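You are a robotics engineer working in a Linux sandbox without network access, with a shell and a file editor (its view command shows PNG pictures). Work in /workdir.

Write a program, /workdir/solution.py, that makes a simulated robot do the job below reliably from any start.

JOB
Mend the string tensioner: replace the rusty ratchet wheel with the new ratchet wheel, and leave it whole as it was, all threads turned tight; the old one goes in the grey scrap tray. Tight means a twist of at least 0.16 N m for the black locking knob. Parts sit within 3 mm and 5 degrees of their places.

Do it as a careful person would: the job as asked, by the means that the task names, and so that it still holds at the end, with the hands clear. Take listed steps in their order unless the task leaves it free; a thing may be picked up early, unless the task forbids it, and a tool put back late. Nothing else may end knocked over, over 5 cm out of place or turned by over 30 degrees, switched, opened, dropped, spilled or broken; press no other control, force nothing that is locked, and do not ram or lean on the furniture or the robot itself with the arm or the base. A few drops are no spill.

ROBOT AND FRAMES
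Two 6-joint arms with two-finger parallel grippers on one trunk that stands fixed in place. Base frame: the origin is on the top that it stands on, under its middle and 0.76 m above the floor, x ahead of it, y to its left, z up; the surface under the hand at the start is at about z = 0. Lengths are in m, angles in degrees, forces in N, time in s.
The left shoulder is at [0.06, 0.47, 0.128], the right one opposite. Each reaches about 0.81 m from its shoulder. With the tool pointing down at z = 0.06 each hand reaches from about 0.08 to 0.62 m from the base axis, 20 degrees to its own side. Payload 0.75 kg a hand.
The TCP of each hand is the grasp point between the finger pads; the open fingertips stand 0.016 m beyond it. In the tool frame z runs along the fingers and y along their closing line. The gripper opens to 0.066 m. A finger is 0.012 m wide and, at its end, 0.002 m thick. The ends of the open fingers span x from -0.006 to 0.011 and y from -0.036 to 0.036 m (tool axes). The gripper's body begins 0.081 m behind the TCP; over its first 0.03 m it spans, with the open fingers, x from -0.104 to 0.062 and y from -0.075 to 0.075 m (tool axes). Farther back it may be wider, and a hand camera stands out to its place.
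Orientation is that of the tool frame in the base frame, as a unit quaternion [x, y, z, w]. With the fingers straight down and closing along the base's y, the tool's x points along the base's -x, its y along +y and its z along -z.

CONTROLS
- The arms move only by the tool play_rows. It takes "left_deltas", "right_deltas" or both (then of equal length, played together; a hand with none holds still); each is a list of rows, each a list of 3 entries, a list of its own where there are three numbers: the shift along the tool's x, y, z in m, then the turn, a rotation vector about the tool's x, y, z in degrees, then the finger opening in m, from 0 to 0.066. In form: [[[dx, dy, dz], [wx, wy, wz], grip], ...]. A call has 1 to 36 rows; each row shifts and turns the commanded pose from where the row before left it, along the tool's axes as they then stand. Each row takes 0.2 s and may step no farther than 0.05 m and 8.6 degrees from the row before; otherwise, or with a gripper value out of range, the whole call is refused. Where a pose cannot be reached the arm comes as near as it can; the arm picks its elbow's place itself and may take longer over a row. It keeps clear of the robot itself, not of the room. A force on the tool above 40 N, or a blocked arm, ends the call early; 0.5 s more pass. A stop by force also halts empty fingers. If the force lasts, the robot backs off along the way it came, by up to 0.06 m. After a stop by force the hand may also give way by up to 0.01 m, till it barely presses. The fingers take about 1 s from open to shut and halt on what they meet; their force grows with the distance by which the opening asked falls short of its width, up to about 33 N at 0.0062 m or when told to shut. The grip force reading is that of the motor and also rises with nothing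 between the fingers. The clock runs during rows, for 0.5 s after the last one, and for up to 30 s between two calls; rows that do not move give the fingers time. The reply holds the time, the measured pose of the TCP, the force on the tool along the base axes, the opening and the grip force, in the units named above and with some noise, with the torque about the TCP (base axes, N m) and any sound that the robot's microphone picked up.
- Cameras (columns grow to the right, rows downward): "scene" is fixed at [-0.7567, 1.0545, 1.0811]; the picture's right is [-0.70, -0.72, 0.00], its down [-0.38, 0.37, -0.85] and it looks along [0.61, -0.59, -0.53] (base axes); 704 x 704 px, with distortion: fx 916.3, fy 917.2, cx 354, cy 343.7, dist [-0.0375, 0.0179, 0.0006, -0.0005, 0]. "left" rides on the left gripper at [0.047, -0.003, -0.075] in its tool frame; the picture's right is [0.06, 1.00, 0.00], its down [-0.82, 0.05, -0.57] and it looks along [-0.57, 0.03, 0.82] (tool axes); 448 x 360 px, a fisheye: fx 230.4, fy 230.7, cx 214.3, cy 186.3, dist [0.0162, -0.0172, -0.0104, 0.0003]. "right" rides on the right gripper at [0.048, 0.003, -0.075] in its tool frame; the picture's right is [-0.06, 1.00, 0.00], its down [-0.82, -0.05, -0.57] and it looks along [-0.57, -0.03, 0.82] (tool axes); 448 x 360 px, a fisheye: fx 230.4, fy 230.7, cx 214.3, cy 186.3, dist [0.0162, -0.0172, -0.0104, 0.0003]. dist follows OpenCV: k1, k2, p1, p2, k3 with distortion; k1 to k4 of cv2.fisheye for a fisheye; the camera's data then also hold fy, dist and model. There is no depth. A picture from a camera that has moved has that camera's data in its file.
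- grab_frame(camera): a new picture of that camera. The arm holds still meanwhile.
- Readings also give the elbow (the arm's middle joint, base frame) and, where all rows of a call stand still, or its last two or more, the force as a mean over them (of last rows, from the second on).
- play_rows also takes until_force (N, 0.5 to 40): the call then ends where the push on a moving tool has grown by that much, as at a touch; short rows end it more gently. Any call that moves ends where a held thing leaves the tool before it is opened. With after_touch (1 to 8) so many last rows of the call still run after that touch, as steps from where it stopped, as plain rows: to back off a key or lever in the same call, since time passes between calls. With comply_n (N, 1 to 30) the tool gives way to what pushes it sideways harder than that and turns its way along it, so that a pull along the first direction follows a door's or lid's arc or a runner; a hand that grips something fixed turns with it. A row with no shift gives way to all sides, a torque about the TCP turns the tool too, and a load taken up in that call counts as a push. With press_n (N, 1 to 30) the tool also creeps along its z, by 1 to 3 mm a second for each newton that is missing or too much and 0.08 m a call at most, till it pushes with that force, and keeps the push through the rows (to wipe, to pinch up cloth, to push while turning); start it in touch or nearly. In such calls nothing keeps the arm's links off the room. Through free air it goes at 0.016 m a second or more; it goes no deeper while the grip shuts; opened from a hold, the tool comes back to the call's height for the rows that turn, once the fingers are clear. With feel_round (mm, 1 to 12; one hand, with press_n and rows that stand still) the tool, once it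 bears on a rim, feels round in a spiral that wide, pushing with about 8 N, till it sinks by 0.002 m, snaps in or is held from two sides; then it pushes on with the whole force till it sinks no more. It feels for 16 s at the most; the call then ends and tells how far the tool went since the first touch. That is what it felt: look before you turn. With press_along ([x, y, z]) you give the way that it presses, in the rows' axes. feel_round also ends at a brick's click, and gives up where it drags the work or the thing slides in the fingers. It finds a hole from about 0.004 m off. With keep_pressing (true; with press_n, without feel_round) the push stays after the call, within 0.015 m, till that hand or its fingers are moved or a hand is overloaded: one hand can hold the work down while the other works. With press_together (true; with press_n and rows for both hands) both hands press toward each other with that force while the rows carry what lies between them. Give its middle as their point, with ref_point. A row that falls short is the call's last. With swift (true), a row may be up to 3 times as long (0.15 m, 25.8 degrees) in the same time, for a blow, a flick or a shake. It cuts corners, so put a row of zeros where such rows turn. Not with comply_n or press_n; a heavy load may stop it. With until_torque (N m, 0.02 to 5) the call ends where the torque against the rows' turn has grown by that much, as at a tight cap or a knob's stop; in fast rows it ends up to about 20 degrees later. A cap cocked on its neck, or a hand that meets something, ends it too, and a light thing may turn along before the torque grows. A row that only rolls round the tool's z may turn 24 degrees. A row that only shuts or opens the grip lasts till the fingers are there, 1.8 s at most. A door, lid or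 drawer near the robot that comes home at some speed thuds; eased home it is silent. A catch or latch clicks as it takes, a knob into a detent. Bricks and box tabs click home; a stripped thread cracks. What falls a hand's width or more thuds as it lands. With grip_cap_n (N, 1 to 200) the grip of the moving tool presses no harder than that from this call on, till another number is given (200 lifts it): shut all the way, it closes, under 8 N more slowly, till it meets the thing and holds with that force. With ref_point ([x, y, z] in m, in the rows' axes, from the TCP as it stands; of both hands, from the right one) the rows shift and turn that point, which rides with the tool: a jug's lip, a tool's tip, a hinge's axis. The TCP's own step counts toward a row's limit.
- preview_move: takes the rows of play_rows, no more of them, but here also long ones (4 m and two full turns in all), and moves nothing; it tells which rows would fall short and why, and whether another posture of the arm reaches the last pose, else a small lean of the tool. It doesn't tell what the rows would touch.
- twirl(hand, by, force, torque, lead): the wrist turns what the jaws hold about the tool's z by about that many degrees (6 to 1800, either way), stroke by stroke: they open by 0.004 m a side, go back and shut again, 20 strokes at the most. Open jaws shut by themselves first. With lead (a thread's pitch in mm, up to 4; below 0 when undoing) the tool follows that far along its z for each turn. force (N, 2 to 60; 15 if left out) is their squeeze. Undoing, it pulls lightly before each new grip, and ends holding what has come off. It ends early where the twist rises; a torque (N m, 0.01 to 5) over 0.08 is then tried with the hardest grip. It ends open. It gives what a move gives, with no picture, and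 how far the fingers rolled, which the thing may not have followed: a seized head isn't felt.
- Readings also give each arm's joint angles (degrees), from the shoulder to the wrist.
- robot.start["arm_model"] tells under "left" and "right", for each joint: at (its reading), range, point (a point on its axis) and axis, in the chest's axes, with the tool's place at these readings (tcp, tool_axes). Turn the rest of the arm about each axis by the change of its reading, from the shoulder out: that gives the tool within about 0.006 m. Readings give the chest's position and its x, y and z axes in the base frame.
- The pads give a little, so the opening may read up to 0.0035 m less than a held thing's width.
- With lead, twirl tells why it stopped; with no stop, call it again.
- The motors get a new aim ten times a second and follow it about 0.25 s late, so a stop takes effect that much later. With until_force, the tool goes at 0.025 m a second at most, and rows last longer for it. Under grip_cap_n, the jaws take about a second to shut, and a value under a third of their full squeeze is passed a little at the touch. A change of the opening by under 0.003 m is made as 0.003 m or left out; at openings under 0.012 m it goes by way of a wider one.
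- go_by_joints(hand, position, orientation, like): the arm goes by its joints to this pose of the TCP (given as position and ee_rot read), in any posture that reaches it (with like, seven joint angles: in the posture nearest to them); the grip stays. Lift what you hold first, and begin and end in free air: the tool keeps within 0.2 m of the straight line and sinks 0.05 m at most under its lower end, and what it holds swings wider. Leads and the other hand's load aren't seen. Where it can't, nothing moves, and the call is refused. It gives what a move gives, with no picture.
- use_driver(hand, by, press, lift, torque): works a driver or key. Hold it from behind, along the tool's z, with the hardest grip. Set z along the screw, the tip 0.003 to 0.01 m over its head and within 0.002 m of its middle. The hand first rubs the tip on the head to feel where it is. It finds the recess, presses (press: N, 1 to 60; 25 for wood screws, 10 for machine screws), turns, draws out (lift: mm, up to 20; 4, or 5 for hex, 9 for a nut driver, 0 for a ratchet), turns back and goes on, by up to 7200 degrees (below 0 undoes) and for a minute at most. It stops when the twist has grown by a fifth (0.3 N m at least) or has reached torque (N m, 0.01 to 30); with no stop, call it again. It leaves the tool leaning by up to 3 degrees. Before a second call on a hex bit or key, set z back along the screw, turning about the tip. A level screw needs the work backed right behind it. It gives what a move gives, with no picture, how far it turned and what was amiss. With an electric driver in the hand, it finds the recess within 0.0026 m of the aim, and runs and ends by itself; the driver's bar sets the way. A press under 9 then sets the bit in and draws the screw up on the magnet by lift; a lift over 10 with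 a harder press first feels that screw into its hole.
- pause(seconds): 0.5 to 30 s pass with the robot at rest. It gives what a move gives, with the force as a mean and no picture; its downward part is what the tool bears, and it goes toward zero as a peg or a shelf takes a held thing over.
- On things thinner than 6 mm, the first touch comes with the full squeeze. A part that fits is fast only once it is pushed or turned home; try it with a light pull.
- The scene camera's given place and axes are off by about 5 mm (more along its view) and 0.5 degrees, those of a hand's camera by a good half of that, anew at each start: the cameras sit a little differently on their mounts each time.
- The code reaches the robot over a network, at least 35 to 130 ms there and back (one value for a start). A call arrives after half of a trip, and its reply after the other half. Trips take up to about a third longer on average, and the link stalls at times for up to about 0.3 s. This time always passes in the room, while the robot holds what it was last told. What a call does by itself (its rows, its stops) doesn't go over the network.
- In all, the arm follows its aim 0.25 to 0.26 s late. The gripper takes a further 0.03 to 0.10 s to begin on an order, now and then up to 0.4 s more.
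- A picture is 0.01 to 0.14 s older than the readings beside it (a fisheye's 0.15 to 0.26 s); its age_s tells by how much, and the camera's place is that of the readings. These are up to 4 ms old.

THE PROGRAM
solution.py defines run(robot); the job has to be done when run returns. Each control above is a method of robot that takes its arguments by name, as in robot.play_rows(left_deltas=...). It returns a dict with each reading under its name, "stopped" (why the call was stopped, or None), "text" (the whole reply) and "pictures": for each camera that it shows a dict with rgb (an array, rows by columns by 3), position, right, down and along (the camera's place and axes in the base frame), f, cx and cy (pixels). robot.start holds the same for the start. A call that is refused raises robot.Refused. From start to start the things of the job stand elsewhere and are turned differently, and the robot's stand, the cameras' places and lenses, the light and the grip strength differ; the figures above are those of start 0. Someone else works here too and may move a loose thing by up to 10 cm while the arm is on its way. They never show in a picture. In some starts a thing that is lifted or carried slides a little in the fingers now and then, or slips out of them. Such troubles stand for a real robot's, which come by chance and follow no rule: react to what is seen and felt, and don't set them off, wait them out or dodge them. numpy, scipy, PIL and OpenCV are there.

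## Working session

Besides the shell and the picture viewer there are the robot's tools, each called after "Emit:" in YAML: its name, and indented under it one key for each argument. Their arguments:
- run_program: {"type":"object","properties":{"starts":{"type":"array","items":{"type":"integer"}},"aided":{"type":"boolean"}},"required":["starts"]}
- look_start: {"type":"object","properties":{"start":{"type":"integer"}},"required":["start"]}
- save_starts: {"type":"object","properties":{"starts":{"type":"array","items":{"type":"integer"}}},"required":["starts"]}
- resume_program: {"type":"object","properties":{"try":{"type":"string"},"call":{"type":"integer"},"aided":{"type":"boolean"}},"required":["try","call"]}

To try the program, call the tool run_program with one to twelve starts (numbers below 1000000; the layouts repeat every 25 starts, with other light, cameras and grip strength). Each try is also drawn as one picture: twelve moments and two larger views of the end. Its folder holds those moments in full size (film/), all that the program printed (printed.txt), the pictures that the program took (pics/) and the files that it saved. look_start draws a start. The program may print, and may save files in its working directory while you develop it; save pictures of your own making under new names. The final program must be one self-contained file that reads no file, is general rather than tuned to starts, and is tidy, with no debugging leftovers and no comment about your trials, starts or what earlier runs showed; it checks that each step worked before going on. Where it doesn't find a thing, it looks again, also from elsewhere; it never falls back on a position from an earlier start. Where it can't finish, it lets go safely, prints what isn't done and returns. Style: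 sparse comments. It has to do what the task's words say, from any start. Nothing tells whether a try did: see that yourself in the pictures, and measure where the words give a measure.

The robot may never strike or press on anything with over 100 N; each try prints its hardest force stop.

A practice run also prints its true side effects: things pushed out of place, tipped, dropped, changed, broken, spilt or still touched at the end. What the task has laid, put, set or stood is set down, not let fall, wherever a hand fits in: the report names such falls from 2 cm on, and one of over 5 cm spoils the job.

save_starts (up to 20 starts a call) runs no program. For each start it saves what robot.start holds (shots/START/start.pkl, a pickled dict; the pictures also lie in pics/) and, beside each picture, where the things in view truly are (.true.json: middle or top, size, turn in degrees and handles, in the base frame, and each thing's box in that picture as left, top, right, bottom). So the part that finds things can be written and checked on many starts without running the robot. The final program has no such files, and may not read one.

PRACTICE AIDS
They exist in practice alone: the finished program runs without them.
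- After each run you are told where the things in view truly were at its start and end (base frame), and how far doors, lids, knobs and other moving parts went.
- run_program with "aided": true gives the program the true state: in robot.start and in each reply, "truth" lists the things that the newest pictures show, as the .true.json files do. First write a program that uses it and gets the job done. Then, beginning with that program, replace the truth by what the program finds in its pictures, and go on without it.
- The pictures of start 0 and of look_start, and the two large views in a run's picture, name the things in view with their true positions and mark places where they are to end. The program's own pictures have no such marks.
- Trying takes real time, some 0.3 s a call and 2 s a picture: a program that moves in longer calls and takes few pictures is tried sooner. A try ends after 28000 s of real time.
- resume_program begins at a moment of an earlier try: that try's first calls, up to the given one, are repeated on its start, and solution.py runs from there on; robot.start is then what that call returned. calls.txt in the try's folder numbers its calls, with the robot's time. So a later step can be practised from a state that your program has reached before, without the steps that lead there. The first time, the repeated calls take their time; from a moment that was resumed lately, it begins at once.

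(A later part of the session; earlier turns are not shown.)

Emit:
run_program:
  starts: [90,65,53,54,89,44,26,37,41,72,88,95]
  aided: true

```text
start 90: the program ran to its end; ended at 1190 s after 699 calls; force stops 0; side effects: none; picture: runs/028_start90/film.png
truly, at the start (base frame, m): tensioner base middle [0.183, 0.042, 0.061], turned -101.0 degrees; new ratchet wheel middle [0.143, 0.269, 0.013], turned 62.0 degrees; brass drum half middle [0.183, 0.042, 0.052], turned -101.0 degrees; blue drum half middle [0.183, 0.042, 0.066], turned -101.0 degrees; white nylon collar middle [0.183, 0.042, 0.081], turned -101.0 degrees; red hand wheel middle [0.183, 0.042, 0.098], turned -101.0 degrees; black locking knob middle [0.183, 0.042, 0.12], turned -101.0 degrees; rusty ratchet wheel middle [0.183, 0.042, 0.038], turned -101.0 degrees; winder scrap top [0.157, -0.296, 0.004], turned -109.0 degrees; tensioner leaflet middle [0.389, -0.145, 0.133], turned -88.0 degrees; purple racket string middle [0.49, 0.457, 0.001]; grey scrap tray middle [0.157, -0.296, 0.016], turned -109.0 degrees; string hook middle [0.253, 0.603, 0.006], turned 96.0 degrees; torn-off packet strip middle [0.465, 0.664, 0.0], its own corners [[0.514, 0.639, 0.0], [0.519, 0.658, 0.0], [0.415, 0.688, 0.0], [0.41, 0.67, 0.0]], 100% lying open; stringing awl middle [0.246, 0.667, 0.006], turned 70.0 degrees; green-grip racket middle [0.549, 0.344, 0.011], turned 86.0 degrees
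truly, at the end (base frame, m): tensioner base middle [0.183, 0.042, 0.061], turned -101.0 degrees; new ratchet wheel middle [0.183, 0.042, 0.038], turned 70.0 degrees; brass drum half middle [0.183, 0.042, 0.052], turned -110.0 degrees; blue drum half middle [0.182, 0.042, 0.066], turned -93.0 degrees; white nylon collar middle [0.182, 0.042, 0.081], turned -56.0 degrees; red hand wheel middle [0.182, 0.042, 0.098], turned -108.0 degrees; black locking knob middle [0.183, 0.042, 0.12], turned -139.0 degrees; rusty ratchet wheel middle [0.157, -0.293, 0.012], turned 158.0 degrees; winder scrap top [0.157, -0.296, 0.004], turned -109.0 degrees; grey scrap tray middle [0.157, -0.296, 0.016], turned -109.0 degrees; spare part board middle [0.105, 0.223, 0.01], turned -107.0 degrees; tensioner leaflet middle [0.389, -0.145, 0.133], turned -88.0 degrees; string hook middle [0.253, 0.603, 0.006], turned 96.0 degrees; stringing awl middle [0.246, 0.667, 0.006], turned 70.0 degrees; purple racket string middle [0.491, 0.458, 0.001]
Trying again: the white nylon collar is not where it should be.
Trying again: the brass drum half is not where it should be.
Trying again: the fingers did not come round the white nylon collar.
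Trying again: the fingers did not come round the white nylon collar.
Trying again: the fingers did not come round the white nylon collar.
Trying again: the fingers did not come round the white nylon collar.
Trying again: the fingers did not come round the white nylon collar.
done

start 65: the program ran to its end; ended at 786 s after 429 calls; force stops 0; side effects: none; picture: runs/028_start65/film.png
truly, at the start (base frame, m): tensioner base middle [0.183, 0.042, 0.061], turned -101.0 degrees; new ratchet wheel middle [0.143, 0.269, 0.013], turned 62.0 degrees; brass drum half middle [0.183, 0.042, 0.052], turned -101.0 degrees; blue drum half middle [0.183, 0.042, 0.066], turned -101.0 degrees; white nylon collar middle [0.183, 0.042, 0.081], turned -101.0 degrees; red hand wheel middle [0.183, 0.042, 0.098], turned -101.0 degrees; black locking knob middle [0.183, 0.042, 0.12], turned -101.0 degrees; rusty ratchet wheel middle [0.183, 0.042, 0.038], turned -101.0 degrees; winder scrap top [0.157, -0.296, 0.004], turned -109.0 degrees; tensioner leaflet middle [0.389, -0.145, 0.133], turned -88.0 degrees; grey scrap tray middle [0.157, -0.296, 0.016], turned -109.0 degrees; spare part board middle [0.105, 0.224, 0.01], turned -107.0 degrees
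truly, at the end (base frame, m): tensioner base middle [0.183, 0.042, 0.061], turned -101.0 degrees; new ratchet wheel middle [0.182, 0.042, 0.038], turned 70.0 degrees; brass drum half middle [0.182, 0.042, 0.052], turned -95.0 degrees; blue drum half middle [0.182, 0.042, 0.066], turned -98.0 degrees; white nylon collar middle [0.182, 0.042, 0.081], turned -98.0 degrees; red hand wheel middle [0.183, 0.042, 0.098], turned -97.0 degrees; black locking knob middle [0.183, 0.042, 0.12], turned -123.0 degrees; rusty ratchet wheel middle [0.157, -0.295, 0.012], turned 161.0 degrees; winder scrap top [0.157, -0.296, 0.004], turned -109.0 degrees; grey scrap tray middle [0.157, -0.296, 0.016], turned -109.0 degrees; spare part board middle [0.105, 0.223, 0.01], turned -107.0 degrees; tensioner leaflet middle [0.389, -0.145, 0.133], turned -88.0 degrees; string hook middle [0.253, 0.603, 0.006], turned 96.0 degrees; stringing awl middle [0.246, 0.667, 0.006], turned 70.0 degrees; purple racket string middle [0.49, 0.457, 0.001]; green-grip racket middle [0.549, 0.345, 0.011], turned 86.0 degrees
done

start 53: the program ran to its end; ended at 725 s after 398 calls; force stops 0; side effects: none; picture: runs/028_start53/film.png
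truly, at the start (base frame, m): tensioner base middle [0.178, 0.022, 0.061], turned -106.0 degrees; new ratchet wheel middle [0.16, 0.214, 0.016], turned -70.0 degrees; brass drum half middle [0.178, 0.022, 0.052], turned -106.0 degrees; blue drum half middle [0.178, 0.022, 0.066], turned -106.0 degrees; white nylon collar middle [0.178, 0.022, 0.081], turned -106.0 degrees; red hand wheel middle [0.178, 0.022, 0.098], turned -106.0 degrees; black locking knob middle [0.178, 0.022, 0.12], turned -106.0 degrees; rusty ratchet wheel middle [0.178, 0.022, 0.038], turned -106.0 degrees; winder scrap top [0.264, -0.348, 0.004], turned -110.0 degrees; tensioner leaflet middle [0.491, -0.186, 0.133], turned -99.0 degrees; grey scrap tray middle [0.264, -0.348, 0.016], turned -110.0 degrees; spare part board middle [0.191, 0.208, 0.01], turned -94.0 degrees
truly, at the end (base frame, m): tensioner base middle [0.178, 0.022, 0.061], turned -106.0 degrees; new ratchet wheel middle [0.178, 0.023, 0.038], turned -123.0 degrees; brass drum half middle [0.178, 0.023, 0.052], turned -111.0 degrees; blue drum half middle [0.178, 0.023, 0.066], turned -102.0 degrees; white nylon collar middle [0.178, 0.023, 0.081], turned -105.0 degrees; red hand wheel middle [0.178, 0.022, 0.098], turned -106.0 degrees; black locking knob middle [0.178, 0.022, 0.12], turned -115.0 degrees; rusty ratchet wheel middle [0.265, -0.346, 0.012], turned 160.0 degrees; winder scrap top [0.264, -0.348, 0.004], turned -110.0 degrees; grey scrap tray middle [0.264, -0.348, 0.016], turned -110.0 degrees; spare part board middle [0.191, 0.209, 0.01], turned -94.0 degrees; tensioner leaflet middle [0.491, -0.186, 0.133], turned -99.0 degrees; purple racket string middle [0.59, 0.457, 0.001]
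done

start 54: the program ran to its end; ended at 791 s after 437 calls; force stops 0; side effects: none; picture: runs/028_start54/film.png
truly, at the start (base frame, m): tensioner base middle [0.229, 0.041, 0.061], turned -119.0 degrees; new ratchet wheel middle [0.297, 0.283, 0.015], turned 126.0 degrees; brass drum half middle [0.229, 0.041, 0.052], turned -119.0 degrees; blue drum half middle [0.229, 0.041, 0.066], turned -119.0 degrees; red hand wheel middle [0.229, 0.041, 0.098], turned -119.0 degrees; black locking knob middle [0.229, 0.041, 0.12], turned -119.0 degrees; rusty ratchet wheel middle [0.229, 0.041, 0.038], turned -119.0 degrees; winder scrap top [0.343, -0.312, 0.004], turned -93.0 degrees; tensioner leaflet middle [0.544, -0.074, 0.133], turned -93.0 degrees; spare part board middle [0.255, 0.25, 0.01], turned -99.0 degrees; grey scrap tray middle [0.343, -0.312, 0.016], turned -93.0 degrees
truly, at the end (base frame, m): tensioner base middle [0.229, 0.041, 0.061], turned -119.0 degrees; new ratchet wheel middle [0.229, 0.042, 0.038], turned 106.0 degrees; brass drum half middle [0.229, 0.042, 0.052], turned -119.0 degrees; blue drum half middle [0.23, 0.042, 0.066], turned -111.0 degrees; white nylon collar middle [0.229, 0.042, 0.081], turned -134.0 degrees; red hand wheel middle [0.229, 0.042, 0.098], turned -119.0 degrees; black locking knob middle [0.229, 0.041, 0.12], turned 180.0 degrees; rusty ratchet wheel middle [0.344, -0.309, 0.012], turned 177.0 degrees; winder scrap top [0.343, -0.312, 0.004], turned -93.0 degrees; spare part board middle [0.255, 0.25, 0.01], turned -99.0 degrees; grey scrap tray middle [0.343, -0.312, 0.016], turned -93.0 degrees; string hook middle [0.403, 0.603, 0.006], turned 96.0 degrees; stringing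 awl middle [0.396, 0.667, 0.006], turned 70.0 degrees
truly, parts that move: clipper lever turns from 0 (shut) to 16 (open) degrees: -0 at the start, -0 to -0 on the way, -0 at the end
done

start 89: the program ran to its end; ended at 770 s after 439 calls; force stops 0; side effects: none; picture: runs/028_start89/film.png
truly, at the start (base frame, m): tensioner base middle [0.233, 0.03, 0.061], turned -97.0 degrees; new ratchet wheel middle [0.292, 0.231, 0.015], turned 58.0 degrees; brass drum half middle [0.233, 0.03, 0.052], turned -97.0 degrees; blue drum half middle [0.233, 0.03, 0.066], turned -97.0 degrees; white nylon collar middle [0.233, 0.03, 0.081], turned -97.0 degrees; red hand wheel middle [0.233, 0.03, 0.098], turned -97.0 degrees; black locking knob middle [0.233, 0.03, 0.12], turned -97.0 degrees; rusty ratchet wheel middle [0.233, 0.03, 0.038], turned -97.0 degrees; winder scrap top [0.292, -0.267, 0.004], turned -68.0 degrees; grey scrap tray middle [0.292, -0.267, 0.016], turned -68.0 degrees; tensioner leaflet middle [0.524, -0.068, 0.133], turned -90.0 degrees; spare part board middle [0.231, 0.243, 0.01], turned -55.0 degrees
truly, at the end (base frame, m): tensioner base middle [0.233, 0.03, 0.061], turned -97.0 degrees; new ratchet wheel middle [0.233, 0.03, 0.038], turned -4.0 degrees; brass drum half middle [0.233, 0.03, 0.052], turned -88.0 degrees; blue drum half middle [0.234, 0.03, 0.066], turned -90.0 degrees; white nylon collar middle [0.233, 0.03, 0.081], turned -89.0 degrees; red hand wheel middle [0.233, 0.03, 0.098], turned -110.0 degrees; black locking knob middle [0.233, 0.03, 0.12], turned -135.0 degrees; rusty ratchet wheel middle [0.294, -0.265, 0.012], turned -159.0 degrees; winder scrap top [0.292, -0.267, 0.004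], turned -68.0 degrees; spare part board middle [0.231, 0.243, 0.01], turned -55.0 degrees; grey scrap tray middle [0.292, -0.267, 0.016], turned -68.0 degrees; string hook middle [0.403, 0.603, 0.006], turned 96.0 degrees; stringing awl middle [0.396, 0.667, 0.006], turned 70.0 degrees
Trying again: the new ratchet wheel is not where it should be.
done

start 44: the program ran to its end; ended at 751 s after 442 calls; force stops 0; side effects: none; picture: runs/028_start44/film.png
truly, at the start (base frame, m): tensioner base middle [0.237, 0.041, 0.061], turned -56.0 degrees; new ratchet wheel middle [0.275, 0.28, 0.016], turned 35.0 degrees; brass drum half middle [0.237, 0.041, 0.052], turned -56.0 degrees; blue drum half middle [0.237, 0.041, 0.066], turned -56.0 degrees; white nylon collar middle [0.237, 0.041, 0.081], turned -56.0 degrees; red hand wheel middle [0.237, 0.041, 0.098], turned -56.0 degrees; black locking knob middle [0.237, 0.041, 0.12], turned -56.0 degrees; rusty ratchet wheel middle [0.237, 0.041, 0.038], turned -56.0 degrees; winder scrap top [0.293, -0.277, 0.004], turned -62.0 degrees; grey scrap tray middle [0.293, -0.277, 0.016], turned -62.0 degrees; tensioner leaflet middle [0.513, -0.025, 0.133], turned -88.0 degrees; spare part board middle [0.256, 0.247, 0.01], turned -90.0 degrees
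truly, at the end (base frame, m): tensioner base middle [0.237, 0.041, 0.061], turned -56.0 degrees; new ratchet wheel middle [0.237, 0.041, 0.038], turned 72.0 degrees; brass drum half middle [0.237, 0.041, 0.052], turned -51.0 degrees; blue drum half middle [0.237, 0.041, 0.066], turned -77.0 degrees; red hand wheel middle [0.237, 0.041, 0.098], turned -56.0 degrees; black locking knob middle [0.237, 0.041, 0.12], turned -47.0 degrees; rusty ratchet wheel middle [0.294, -0.276, 0.012], turned -153.0 degrees; winder scrap top [0.293, -0.277, 0.004], turned -62.0 degrees; grey scrap tray middle [0.293, -0.277, 0.016], turned -62.0 degrees; spare part board middle [0.256, 0.247, 0.01], turned -90.0 degrees; string hook middle [0.403, 0.603, 0.006], turned 96.0 degrees; stringing awl middle [0.396, 0.667, 0.006], turned 70.0 degrees
Trying again: the brass drum half is not where it should be.
done

start 26: the program ran to its end; ended at 882 s after 492 calls; force stops 0; side effects: none; picture: runs/028_start26/film.png
truly, at the start (base frame, m): tensioner base middle [0.191, -0.048, 0.061], turned -97.0 degrees; new ratchet wheel middle [0.123, 0.212, 0.015], turned 118.0 degrees; brass drum half middle [0.191, -0.048, 0.052], turned -97.0 degrees; blue drum half middle [0.191, -0.048, 0.066], turned -97.0 degrees; white nylon collar middle [0.191, -0.048, 0.081], turned -97.0 degrees; red hand wheel middle [0.191, -0.048, 0.098], turned -97.0 degrees; black locking knob middle [0.191, -0.048, 0.12], turned -97.0 degrees; rusty ratchet wheel middle [0.191, -0.048, 0.038], turned -97.0 degrees; winder scrap top [0.219, -0.351, 0.004], turned -58.0 degrees; string hook middle [0.303, 0.603, 0.006], turned 96.0 degrees; grey scrap tray middle [0.219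, -0.351, 0.016], turned -58.0 degrees; stringing awl middle [0.296, 0.667, 0.006], turned 70.0 degrees; purple racket string middle [0.54, 0.457, 0.001]; spare part board middle [0.169, 0.207, 0.01], turned -67.0 degrees; torn-off packet strip middle [0.514, 0.664, 0.0], its own corners [[0.563, 0.64, 0.0], [0.569, 0.658, 0.0], [0.465, 0.688, 0.0], [0.46, 0.67, 0.0]], 100% lying open; clipper lever middle [0.408, 0.772, 0.013], turned to -0.0 degrees (shut 0.0, open 16.0)
truly, at the end (base frame, m): tensioner base middle [0.191, -0.048, 0.061], turned -97.0 degrees; new ratchet wheel middle [0.191, -0.048, 0.038], turned 164.0 degrees; brass drum half middle [0.191, -0.048, 0.052], turned -98.0 degrees; blue drum half middle [0.192, -0.048, 0.066], turned -98.0 degrees; white nylon collar middle [0.192, -0.048, 0.081], turned -62.0 degrees; red hand wheel middle [0.191, -0.048, 0.098], turned -117.0 degrees; black locking knob middle [0.191, -0.048, 0.12], turned -101.0 degrees; rusty ratchet wheel middle [0.219, -0.349, 0.012], turned -148.0 degrees; winder scrap top [0.219, -0.351, 0.004], turned -58.0 degrees; grey scrap tray middle [0.219, -0.351, 0.016], turned -58.0 degrees; spare part board middle [0.169, 0.207, 0.01], turned -67.0 degrees; string hook middle [0.303, 0.603, 0.006], turned 96.0 degrees; stringing awl middle [0.296, 0.667, 0.006], turned 70.0 degrees; purple racket string middle [0.54, 0.457, 0.001]; tensioner leaflet middle [0.434, -0.052, 0.133], turned -94.0 degrees
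truly, parts that move: clipper lever turns from 0 (shut) to 16 (open) degrees: -0 at the start, -0 to -0 on the way, -0 at the end
Trying again: the new ratchet wheel is not where it should be.
Trying again: the white nylon collar is not where it should be.
done

start 37: the program ran to its end; ended at 747 s after 429 calls; force stops 0; side effects: none; picture: runs/028_start37/film.png
truly, at the start (base frame, m): tensioner base middle [0.195, -0.133, 0.061], turned -123.0 degrees; new ratchet wheel middle [0.151, 0.239, 0.016], turned -132.0 degrees; brass drum half middle [0.195, -0.133, 0.052], turned -123.0 degrees; blue drum half middle [0.195, -0.133, 0.066], turned -123.0 degrees; white nylon collar middle [0.195, -0.133, 0.081], turned -123.0 degrees; red hand wheel middle [0.195, -0.133, 0.098], turned -123.0 degrees; black locking knob middle [0.195, -0.133, 0.12], turned -123.0 degrees; rusty ratchet wheel middle [0.195, -0.133, 0.038], turned -123.0 degrees; winder scrap top [0.24, -0.352, 0.004], turned -77.0 degrees; string hook middle [0.303, 0.553, 0.006], turned 96.0 degrees; stringing awl middle [0.296, 0.617, 0.006], turned 70.0 degrees; grey scrap tray middle [0.24, -0.352, 0.016], turned -77.0 degrees; purple racket string middle [0.54, 0.407, 0.001]; torn-off packet strip middle [0.514, 0.614, 0.0], its own corners [[0.563, 0.59, 0.0], [0.569, 0.608, 0.0], [0.465, 0.638, 0.0], [0.46, 0.62, 0.0]], 100% lying open; clipper lever middle [0.408, 0.722, 0.013], turned to -0.0 degrees (shut 0.0, open 16.0); nail clipper middle [0.409, 0.72, 0.005], turned 107.0 degrees
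truly, at the end (base frame, m): tensioner base middle [0.195, -0.134, 0.061], turned -124.0 degrees; new ratchet wheel middle [0.195, -0.134, 0.038], turned 36.0 degrees; brass drum half middle [0.195, -0.134, 0.052], turned -121.0 degrees; blue drum half middle [0.195, -0.134, 0.066], turned -124.0 degrees; white nylon collar middle [0.195, -0.134, 0.081], turned -124.0 degrees; red hand wheel middle [0.195, -0.134, 0.098], turned -124.0 degrees; black locking knob middle [0.195, -0.134, 0.12], turned -131.0 degrees; rusty ratchet wheel middle [0.238, -0.351, 0.012], turned -167.0 degrees; winder scrap top [0.24, -0.352, 0.004], turned -77.0 degrees; grey scrap tray middle [0.24, -0.352, 0.016], turned -77.0 degrees; spare part board middle [0.148, 0.209, 0.01], turned -70.0 degrees; string hook middle [0.303, 0.553, 0.006], turned 96.0 degrees; stringing awl middle [0.296, 0.617, 0.006], turned 70.0 degrees; tensioner leaflet middle [0.434, -0.091, 0.133], turned -91.0 degrees; purple racket string middle [0.54, 0.407, 0.001]
truly, parts that move: clipper lever turns from 0 (shut) to 16 (open) degrees: -0 at the start, -0 to -0 on the way, -0 at the end
done

start 41: the program ran to its end; ended at 745 s after 432 calls; force stops 0; side effects: none; picture: runs/028_start41/film.png
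truly, at the start (base frame, m): tensioner base middle [0.166, -0.082, 0.061], turned -118.0 degrees; new ratchet wheel middle [0.238, 0.144, 0.016], turned -15.0 degrees; brass drum half middle [0.166, -0.082, 0.052], turned -118.0 degrees; blue drum half middle [0.166, -0.082, 0.066], turned -118.0 degrees; white nylon collar middle [0.166, -0.082, 0.081], turned -118.0 degrees; red hand wheel middle [0.166, -0.082, 0.098], turned -118.0 degrees; black locking knob middle [0.166, -0.082, 0.12], turned -118.0 degrees; rusty ratchet wheel middle [0.166, -0.082, 0.038], turned -118.0 degrees; winder scrap top [0.231, -0.394, 0.004], turned -117.0 degrees; grey scrap tray middle [0.231, -0.394, 0.016], turned -117.0 degrees; string hook middle [0.353, 0.553, 0.006], turned 96.0 degrees; stringing awl middle [0.346, 0.617, 0.006], turned 70.0 degrees; tensioner leaflet middle [0.455, -0.209, 0.133], turned -89.0 degrees; purple racket string middle [0.59, 0.407, 0.001]; torn-off packet strip middle [0.565, 0.614, 0.0], its own corners [[0.614, 0.589, 0.0], [0.619, 0.608, 0.0], [0.515, 0.638, 0.0], [0.51, 0.62, 0.0]], 100% lying open
truly, at the end (base frame, m): tensioner base middle [0.166, -0.083, 0.061], turned -118.0 degrees; new ratchet wheel middle [0.166, -0.083, 0.038], turned 53.0 degrees; brass drum half middle [0.166, -0.083, 0.052], turned -119.0 degrees; blue drum half middle [0.166, -0.082, 0.066], turned -127.0 degrees; white nylon collar middle [0.166, -0.082, 0.081], turned -117.0 degrees; red hand wheel middle [0.166, -0.082, 0.098], turned -118.0 degrees; black locking knob middle [0.166, -0.083, 0.12], turned -142.0 degrees; rusty ratchet wheel middle [0.23, -0.392, 0.012], turned 153.0 degrees; winder scrap top [0.231, -0.394, 0.004], turned -117.0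 degrees; grey scrap tray middle [0.231, -0.394, 0.016], turned -117.0 degrees; spare part board middle [0.205, 0.154, 0.01], turned -69.0 degrees; string hook middle [0.353, 0.553, 0.006], turned 96.0 degrees; stringing awl middle [0.346, 0.617, 0.006], turned 70.0 degrees; tensioner leaflet middle [0.455, -0.209, 0.133], turned -89.0 degrees; purple racket string middle [0.59, 0.407, 0.001]
done

start 72: the program ran to its end; ended at 797 s after 461 calls; force stops 0; side effects: none; picture: runs/028_start72/film.png
truly, at the start (base frame, m): tensioner base middle [0.148, -0.068, 0.061], turned -79.0 degrees; new ratchet wheel middle [0.198, 0.281, 0.016], turned -96.0 degrees; brass drum half middle [0.148, -0.068, 0.052], turned -79.0 degrees; blue drum half middle [0.148, -0.068, 0.066], turned -79.0 degrees; white nylon collar middle [0.148, -0.068, 0.081], turned -79.0 degrees; red hand wheel middle [0.148, -0.068, 0.098], turned -79.0 degrees; black locking knob middle [0.148, -0.068, 0.12], turned -79.0 degrees; rusty ratchet wheel middle [0.148, -0.068, 0.038], turned -79.0 degrees; winder scrap top [0.215, -0.284, 0.004], turned -71.0 degrees; string hook middle [0.303, 0.603, 0.006], turned 96.0 degrees; stringing awl middle [0.296, 0.667, 0.006], turned 70.0 degrees; grey scrap tray middle [0.215, -0.284, 0.016], turned -71.0 degrees; tensioner leaflet middle [0.422, -0.142, 0.133], turned -86.0 degrees; spare part board middle [0.157, 0.276, 0.01], turned -71.0 degrees; purple racket string middle [0.54, 0.457, 0.001]; torn-off packet strip middle [0.514, 0.664, 0.0], its own corners [[0.563, 0.64, 0.0], [0.569, 0.658, 0.0], [0.465, 0.688, 0.0], [0.46, 0.67, 0.0]], 100% lying open
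truly, at the end (base frame, m): tensioner base middle [0.148, -0.068, 0.061], turned -79.0 degrees; new ratchet wheel middle [0.148, -0.069, 0.038], turned -128.0 degrees; brass drum half middle [0.148, -0.068, 0.052], turned -79.0 degrees; blue drum half middle [0.148, -0.068, 0.066], turned -79.0 degrees; white nylon collar middle [0.148, -0.068, 0.081], turned -79.0 degrees; red hand wheel middle [0.148, -0.068, 0.098], turned -79.0 degrees; black locking knob middle [0.148, -0.068, 0.12], turned -52.0 degrees; rusty ratchet wheel middle [0.213, -0.283, 0.012], turned -161.0 degrees; winder scrap top [0.215, -0.284, 0.004], turned -71.0 degrees; grey scrap tray middle [0.215, -0.284, 0.016], turned -71.0 degrees; spare part board middle [0.157, 0.277, 0.01], turned -71.0 degrees; tensioner leaflet middle [0.422, -0.142, 0.133], turned -86.0 degrees; purple racket string middle [0.54, 0.457, 0.001]
Trying again: the new ratchet wheel is not where it should be.
done

start 88: the program ran to its end; ended at 449 s after 252 calls; force stops 0; side effects: none; picture: runs/028_start88/film.png
truly, at the start (base frame, m): tensioner base middle [0.195, -0.065, 0.061], turned -109.0 degrees; new ratchet wheel middle [0.275, 0.186, 0.015], turned 0.0 degrees; brass drum half middle [0.195, -0.065, 0.052], turned -109.0 degrees; blue drum half middle [0.195, -0.065, 0.066], turned -109.0 degrees; white nylon collar middle [0.195, -0.065, 0.081], turned -109.0 degrees; red hand wheel middle [0.195, -0.065, 0.098], turned -109.0 degrees; black locking knob middle [0.195, -0.065, 0.12], turned -109.0 degrees; rusty ratchet wheel middle [0.195, -0.065, 0.038], turned -109.0 degrees; winder scrap top [0.367, -0.31, 0.004], turned -68.0 degrees; grey scrap tray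 middle [0.367, -0.31, 0.016], turned -68.0 degrees; string hook middle [0.453, 0.553, 0.006], turned 96.0 degrees; stringing awl middle [0.446, 0.617, 0.006], turned 70.0 degrees; tensioner leaflet middle [0.56, -0.118, 0.133], turned -88.0 degrees; purple racket string middle [0.69, 0.407, 0.001]; torn-off packet strip middle [0.664, 0.614, 0.0], its own corners [[0.713, 0.59, 0.0], [0.719, 0.608, 0.0], [0.615, 0.638, 0.0], [0.61, 0.62, 0.0]], 100% lying open; spare part board middle [0.308, 0.154, 0.01], turned -81.0 degrees
truly, at the end (base frame, m): tensioner base middle [0.195, -0.065, 0.061], turned -109.0 degrees; new ratchet wheel middle [0.155, 0.067, 0.018], turned -55.0 degrees; brass drum half middle [0.284, -0.213, 0.007], turned -80.0 degrees; blue drum half middle [0.243, -0.345, 0.007], turned -175.0 degrees; white nylon collar middle [0.187, -0.288, 0.008], turned -132.0 degrees; red hand wheel middle [0.059, -0.253, 0.009], turned -112.0 degrees; black locking knob middle [0.12, -0.219, 0.013], turned -130.0 degrees; rusty ratchet wheel middle [0.365, -0.309, 0.012], turned -157.0 degrees; winder scrap top [0.367, -0.31, 0.004], turned -68.0 degrees; grey scrap tray middle [0.367, -0.31, 0.016], turned -68.0 degrees; spare part board middle [0.308, 0.154, 0.01], turned -81.0 degrees; stringing awl middle [0.446, 0.617, 0.006], turned 70.0 degrees; string hook middle [0.453, 0.553, 0.006], turned 96.0 degrees; tensioner leaflet middle [0.56, -0.118, 0.133], turned -88.0 degrees
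Trying again: the new ratchet wheel is not where it should be.
Trying again: the right arm cannot reach [0.14 0.05 0.1 ].
Trying again: the right arm cannot reach [0.14 0.05 0.1 ].
Trying again: the right arm cannot reach [0.14 0.05 0.1 ].
Trying again: the right arm cannot reach [0.14 0.05 0.1 ].
Trying again: the right arm cannot reach [0.14 0.05 0.1 ].
Trying again: the right arm cannot reach [0.14 0.05 0.1 ].
<run_path>.Trouble: the right arm cannot reach [0.14 0.05 0.1 ] ['run', 'test', 'run', 'persist']

start 95: the program ran to its end; ended at 796 s after 445 calls; force stops 0; side effects: none; picture: runs/028_start95/film.png
truly, at the start (base frame, m): tensioner base middle [0.219, -0.024, 0.061], turned -42.0 degrees; new ratchet wheel middle [0.242, 0.274, 0.015], turned 38.0 degrees; brass drum half middle [0.219, -0.024, 0.052], turned -42.0 degrees; blue drum half middle [0.219, -0.024, 0.066], turned -42.0 degrees; white nylon collar middle [0.219, -0.024, 0.081], turned -42.0 degrees; red hand wheel middle [0.219, -0.024, 0.098], turned -42.0 degrees; black locking knob middle [0.219, -0.024, 0.12], turned -42.0 degrees; rusty ratchet wheel middle [0.219, -0.024, 0.038], turned -42.0 degrees; winder scrap top [0.32, -0.33, 0.004], turned -72.0 degrees; grey scrap tray middle [0.32, -0.33, 0.016], turned -72.0 degrees; string hook middle [0.403, 0.603, 0.006], turned 96.0 degrees; stringing awl middle [0.396, 0.667, 0.006], turned 70.0 degrees; tensioner leaflet middle [0.542, -0.142, 0.133], turned -80.0 degrees; spare part board middle [0.264, 0.231, 0.01], turned -87.0 degrees
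truly, at the end (base frame, m): tensioner base middle [0.219, -0.024, 0.061], turned -42.0 degrees; new ratchet wheel middle [0.219, -0.024, 0.038], turned 49.0 degrees; brass drum half middle [0.219, -0.024, 0.052], turned -42.0 degrees; blue drum half middle [0.219, -0.024, 0.066], turned -42.0 degrees; white nylon collar middle [0.22, -0.024, 0.081], turned -41.0 degrees; red hand wheel middle [0.219, -0.024, 0.098], turned -38.0 degrees; black locking knob middle [0.219, -0.024, 0.12], turned 17.0 degrees; rusty ratchet wheel middle [0.32, -0.327, 0.012], turned -165.0 degrees; winder scrap top [0.32, -0.33, 0.004], turned -72.0 degrees; grey scrap tray middle [0.32, -0.33, 0.016], turned -72.0 degrees; spare part board middle [0.264, 0.231, 0.01], turned -87.0 degrees; tensioner leaflet middle [0.542, -0.142, 0.133], turned -80.0 degrees
done
```

```bash
cd /workdir && ls && wc -l src/* && cat runs/028_start88/notes.txt | cut -c1-220 | tail -80
```

```text
an1.py
an10.py
an11.py
an12.py
an13.py
an14.py
an15.py
an16.py
an17.py
an18.py
an19.py
an2.py
an20.py
an21.py
an22.py
an23.py
an24.py
an25.py
an26.py
an27.py
an28.py
an29.py
an3.py
an30.py
an31.py
an32.py
an33.py
an34.py
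an35.py
an36.py
an37.py
an38.py
an39.py
an4.py
an40.py
an41.py
an42.py
an43.py
an44.py
an45.py
an46.py
an47.py
an47l.py
an48.py
an49.py
an5.py
an50.py
an51.py
an52.py
an53.py
an6.py
an7.py
an8.py
an9.py
brief.sh
calls.py
core.py
ed.py
kin.py
mk.sh
off.py
pics
replay.py
runs
sheet.py
shots
solution.py
src
src_017
src_024
src_026
src_028
start0
v
vis0.py
  263 src/a_arm.py
  111 src/b_view.py
  139 src/c_edges.py
   92 src/d_calibrate.py
  187 src/e_things.py
  116 src/f_bench.py
  580 src/g_job.py
   28 src/t1.py
   22 src/t2.py
   41 src/t3.py
   32 src/t4.py
   49 src/t5.py
   17 src/t6.py
   26 src/t7.py
   20 src/t8.py
   18 src/t9.py
   97 src/tj.py
   13 src/x1.py
   28 src/z_dev.py
 1879 total
 69   146 roll [192.3 -64.7 137.8] F [-1. -2.  5.] Tz -0.03 q6 -164
 73   155 aim off [-0.3 0.2 -0.9]
 75   160 roll [192.7 -64.6 142.0] F [ 2.  5. 13.] Tz -0.08 q6 -164
 81   172 roll [192.0 -64.9 139.7] F [-1.  0.  4.] Tz -0.05 q6 -164
 87   185 in_hand black loc [117.4 -220.5 64.1] held [0.4 0.3 -3.7] tilt [0.1 0.2] w 32.1 F [-0.  1.  3.] q 0.75 T[120.0 -220.0 51.0] t0
 90   190 send in row 9 (he force on the tool changed [117.3 -218.0 24.7] F [ 0. -0.  5.]
 91   192 lower True off [-1.0 1.7 1.9] F [-0. -0.  7.]
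 94   196 refit black loc [117.3 -219.0 25.5] tilt [0.0 0.0] moved 0.9 q 0.68 T[120.0 -219.0 13.0] t0
 94   196 persist ===== 1 black locking knob T[120.0 -219.0 13.0] t0
 97   200 refit red hand  [192.0 -64.9 107.5] tilt [0.0 0.0] moved 0.9 q 0.73 T[195.0 -65.0 98.0] t0
100   203 refit red hand  [191.9 -65.1 107.4] tilt [0.0 0.0] moved 1.0 q 0.76 T[195.0 -65.0 98.0] t0
100   203 reach_round right [-0.4 0.4 1.1] pitch 0
106   213 in_hand red hand  [56.6 -253.0 58.5] held [-0.9 0.3 0.0] tilt [0.1 0.4] w 50.7 F [-1. -1.  3.] q 0.75 T[59.0 -253.0 50.0] t0
108   217 lower True off [-1.3 -0.1 1.0] F [0. 1. 4.]
111   220 refit red hand  [56.8 -252.8 19.0] tilt [0.0 0.0] moved 1.2 q 0.82 T[59.0 -253.0 9.0] t0
111   220 persist ===== 2 red hand wheel T[59.0 -253.0 9.0] t0
114   225 refit white nyl [191.9 -64.9 90.4] tilt [0.0 0.0] moved 1.5 q 0.84 T[194.0 -65.0 81.0] t0
117   228 refit white nyl [191.8 -64.6 88.8] tilt [0.0 0.0] moved 0.6 q 0.82 T[194.0 -65.0 81.0] t0
117   228 reach_round right [0.1 -1.4 -0.1] pitch -0
123   239 in_hand white nyl [183.3 -287.8 57.1] held [-0.1 0.3 -1.7] tilt [-0.2 -0.0] w 24.9 F [ 0. -1.  3.] q 0.79 T[185.0 -289.0 50.0] t0
126   244 send in row 9 (he force on the tool changed [187.3 -284.8 17.2] F [0. 0. 4.]
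127   245 lower True off [-0.9 1.1 0.4] F [0. 0. 6.]
130   249 refit white nyl [185.1 -287.7 16.2] tilt [0.0 0.0] moved 1.2 q 0.83 T[187.0 -288.0 8.0] t0
130   249 persist ===== 3 white nylon collar T[187.0 -288.0 8.0] t0
133   253 refit blue drum [191.4 -64.4 72.4] tilt [0.0 0.0] moved 1.1 q 0.81 T[195.0 -65.0 66.0] t0
136   258 refit blue drum [191.7 -64.9 72.8] tilt [0.0 0.0] moved 0.6 q 0.79 T[195.0 -65.0 66.0] t0
136   258 reach_round right [-0.0 0.2 -0.1] pitch 0
142   269 in_hand blue drum [241.8 -343.7 53.7] held [-0.5 0.3 -0.6] tilt [1.5 -0.1] w 47.1 F [1. 0. 3.] q 0.80 T[244.0 -345.0 47.0] t0
145   274 send in row 9 (he force on the tool changed [244.1 -344.2 17.6] F [0. 0. 7.]
146   275 lower True off [-0.0 0.0 0.8] F [-0.  0.  6.]
149   279 refit blue drum [241.3 -344.1 13.9] tilt [0.0 0.0] moved 0.4 q 0.81 T[243.0 -345.0 7.0] t0
149   279 persist ===== 4 blue drum half T[243.0 -345.0 7.0] t0
152   284 refit brass dru [192.1 -64.4 57.8] tilt [0.0 0.0] moved 1.2 q 0.55 T[195.0 -65.0 52.0] t0
155   288 refit brass dru [192.2 -65.0 58.6] tilt [0.0 0.0] moved 0.6 q 0.63 T[195.0 -65.0 52.0] t0
155   288 reach_round right [-1.3 -0.3 0.7] pitch 0
161   299 in_hand brass dru [281.7 -213.1 53.3] held [-1.2 0.3 1.3] tilt [0.2 -0.2] w 47.1 F [0. 0. 3.] q 0.64 T[284.0 -213.0 46.0] t0
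164   303 send in row 9 (he force on the tool changed [281.1 -210.6 19.0] F [-0. -1.  7.]
165   305 lower True off [-1.1 -0.4 1.2] F [-0. -0.  8.]
168   308 refit brass dru [281.7 -212.8 13.8] tilt [0.0 0.0] moved 0.9 q 0.72 T[284.0 -213.0 7.0] t0
168   308 persist ===== 5 brass drum half T[284.0 -213.0 7.0] t0
171   313 refit rusty rat [192.0 -65.1 44.3] tilt [0.0 0.0] moved 0.8 q 0.52 T[195.0 -65.0 38.0] t0
174   317 refit rusty rat [191.8 -65.8 46.0] tilt [0.0 0.0] moved 1.5 q 0.59 T[195.0 -65.0 38.0] t0
174   317 reach_round right [-0.5 0.0 0.8] pitch 0
180   328 in_hand rusty rat [362.2 -307.9 75.6] held [-1.0 0.2 -0.1] tilt [0.5 0.1] w 51.3 F [-5. -2. -1.] q 0.67 T[365.0 -308.0 67.0] t0
183   334 send in row 12 the force on the tool change [364.9 -307.3 23.7] F [ 0. -0.  7.]
184   335 lower True off [-0.5 0.9 2.3] F [-0.  0.  7.]
187   339 refit rusty rat [363.3 -307.9 19.3] tilt [0.0 0.0] moved 1.0 q 0.66 T[365.0 -309.0 12.0] t0
187   339 persist ===== 6 rusty ratchet wheel T[365.0 -309.0 12.0] t0
192   348 refit new ratch [274.7 185.2 24.5] tilt [0.0 0.0] moved 0.9 q 0.58 T[275.0 186.0 15.0] t0
194   352 lower True off [1.1 -1.1 0.6] F [ 1. -2.  4.]
195   352 refit new ratch [275.5 185.7 23.5] tilt [0.0 0.0] moved 1.4 q 0.58 T[275.0 186.0 15.0] t0
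195   352 reach_round left [1.9 1.0 1.5] pitch 3
201   360 in_hand new ratch [148.8 93.0 51.9] held [1.5 0.4 1.7] tilt [6.6 -0.1] w 51.0 F [-1.  4.  0.] q 0.58 T[149.0 93.0 45.0] t0
204   364 send in row 4 (e force on the tool changed  [147.6 89.5 35.8] F [-0. -0.  1.]
206   367 lower True off [0.9 -0.4 1.0] F [-2.  9.  1.]
209   370 refit new ratch [150.5 90.6 13.7] tilt [0.0 0.0] moved 1.7 q 0.58 T[151.0 91.0 8.0] t0
214   383 refit new ratch [148.2 91.7 13.8] tilt [0.0 0.0] moved 2.6 q 0.63 T[151.0 91.0 8.0] t0
217   387 send in row 1 (he force on the tool changed [147.3 91.5 41.4] F [1. 1. 3.]
218   389 lower True off [-1.1 -0.7 -0.6] F [0. 1. 3.]
219   389 refit new ratch [148.2 91.6 14.8] tilt [0.0 0.0] moved 1.0 q 0.56 T[151.0 91.0 8.0] t0
219   389 reach_round right [-1.7 -0.4 -1.2] pitch 0
224   396 send in row 6 (he held thing left the tool; [159.8 40.7 107.5] F [ 1. -1.  2.]
224   396 !! check_hold the new ratchet wheel is not where it should be q 0.56
243   437 confirm new ratch [152.6 70.3 35.5] True q 0.54 T[155.0 67.0 18.0] t27
243   437 search new ratchet wheel [152.4 70.4 26.9] T[155.0 67.0 18.0] t27
243   437 recover ok
245   442 !! move the right arm cannot reach [0.14 0.05 0.1 ] q 0.54
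246   443 recover ok
246   443 !! move the right arm cannot reach [0.14 0.05 0.1 ] q 0.54
247   445 recover ok
247   445 !! move the right arm cannot reach [0.14 0.05 0.1 ] q 0.54
248   446 recover ok
248   446 !! move the right arm cannot reach [0.14 0.05 0.1 ] q 0.54
249   447 recover ok
249   447 !! move the right arm cannot reach [0.14 0.05 0.1 ] q 0.54
250   448 recover ok
250   448 !! move the right arm cannot reach [0.14 0.05 0.1 ] q 0.54
251   449 recover ok
251   449 !! move the right arm cannot reach [0.14 0.05 0.1 ] q 0.54
251   449 !! persist the right arm cannot reach [0.14 0.05 0.1 ] q 0.54
```

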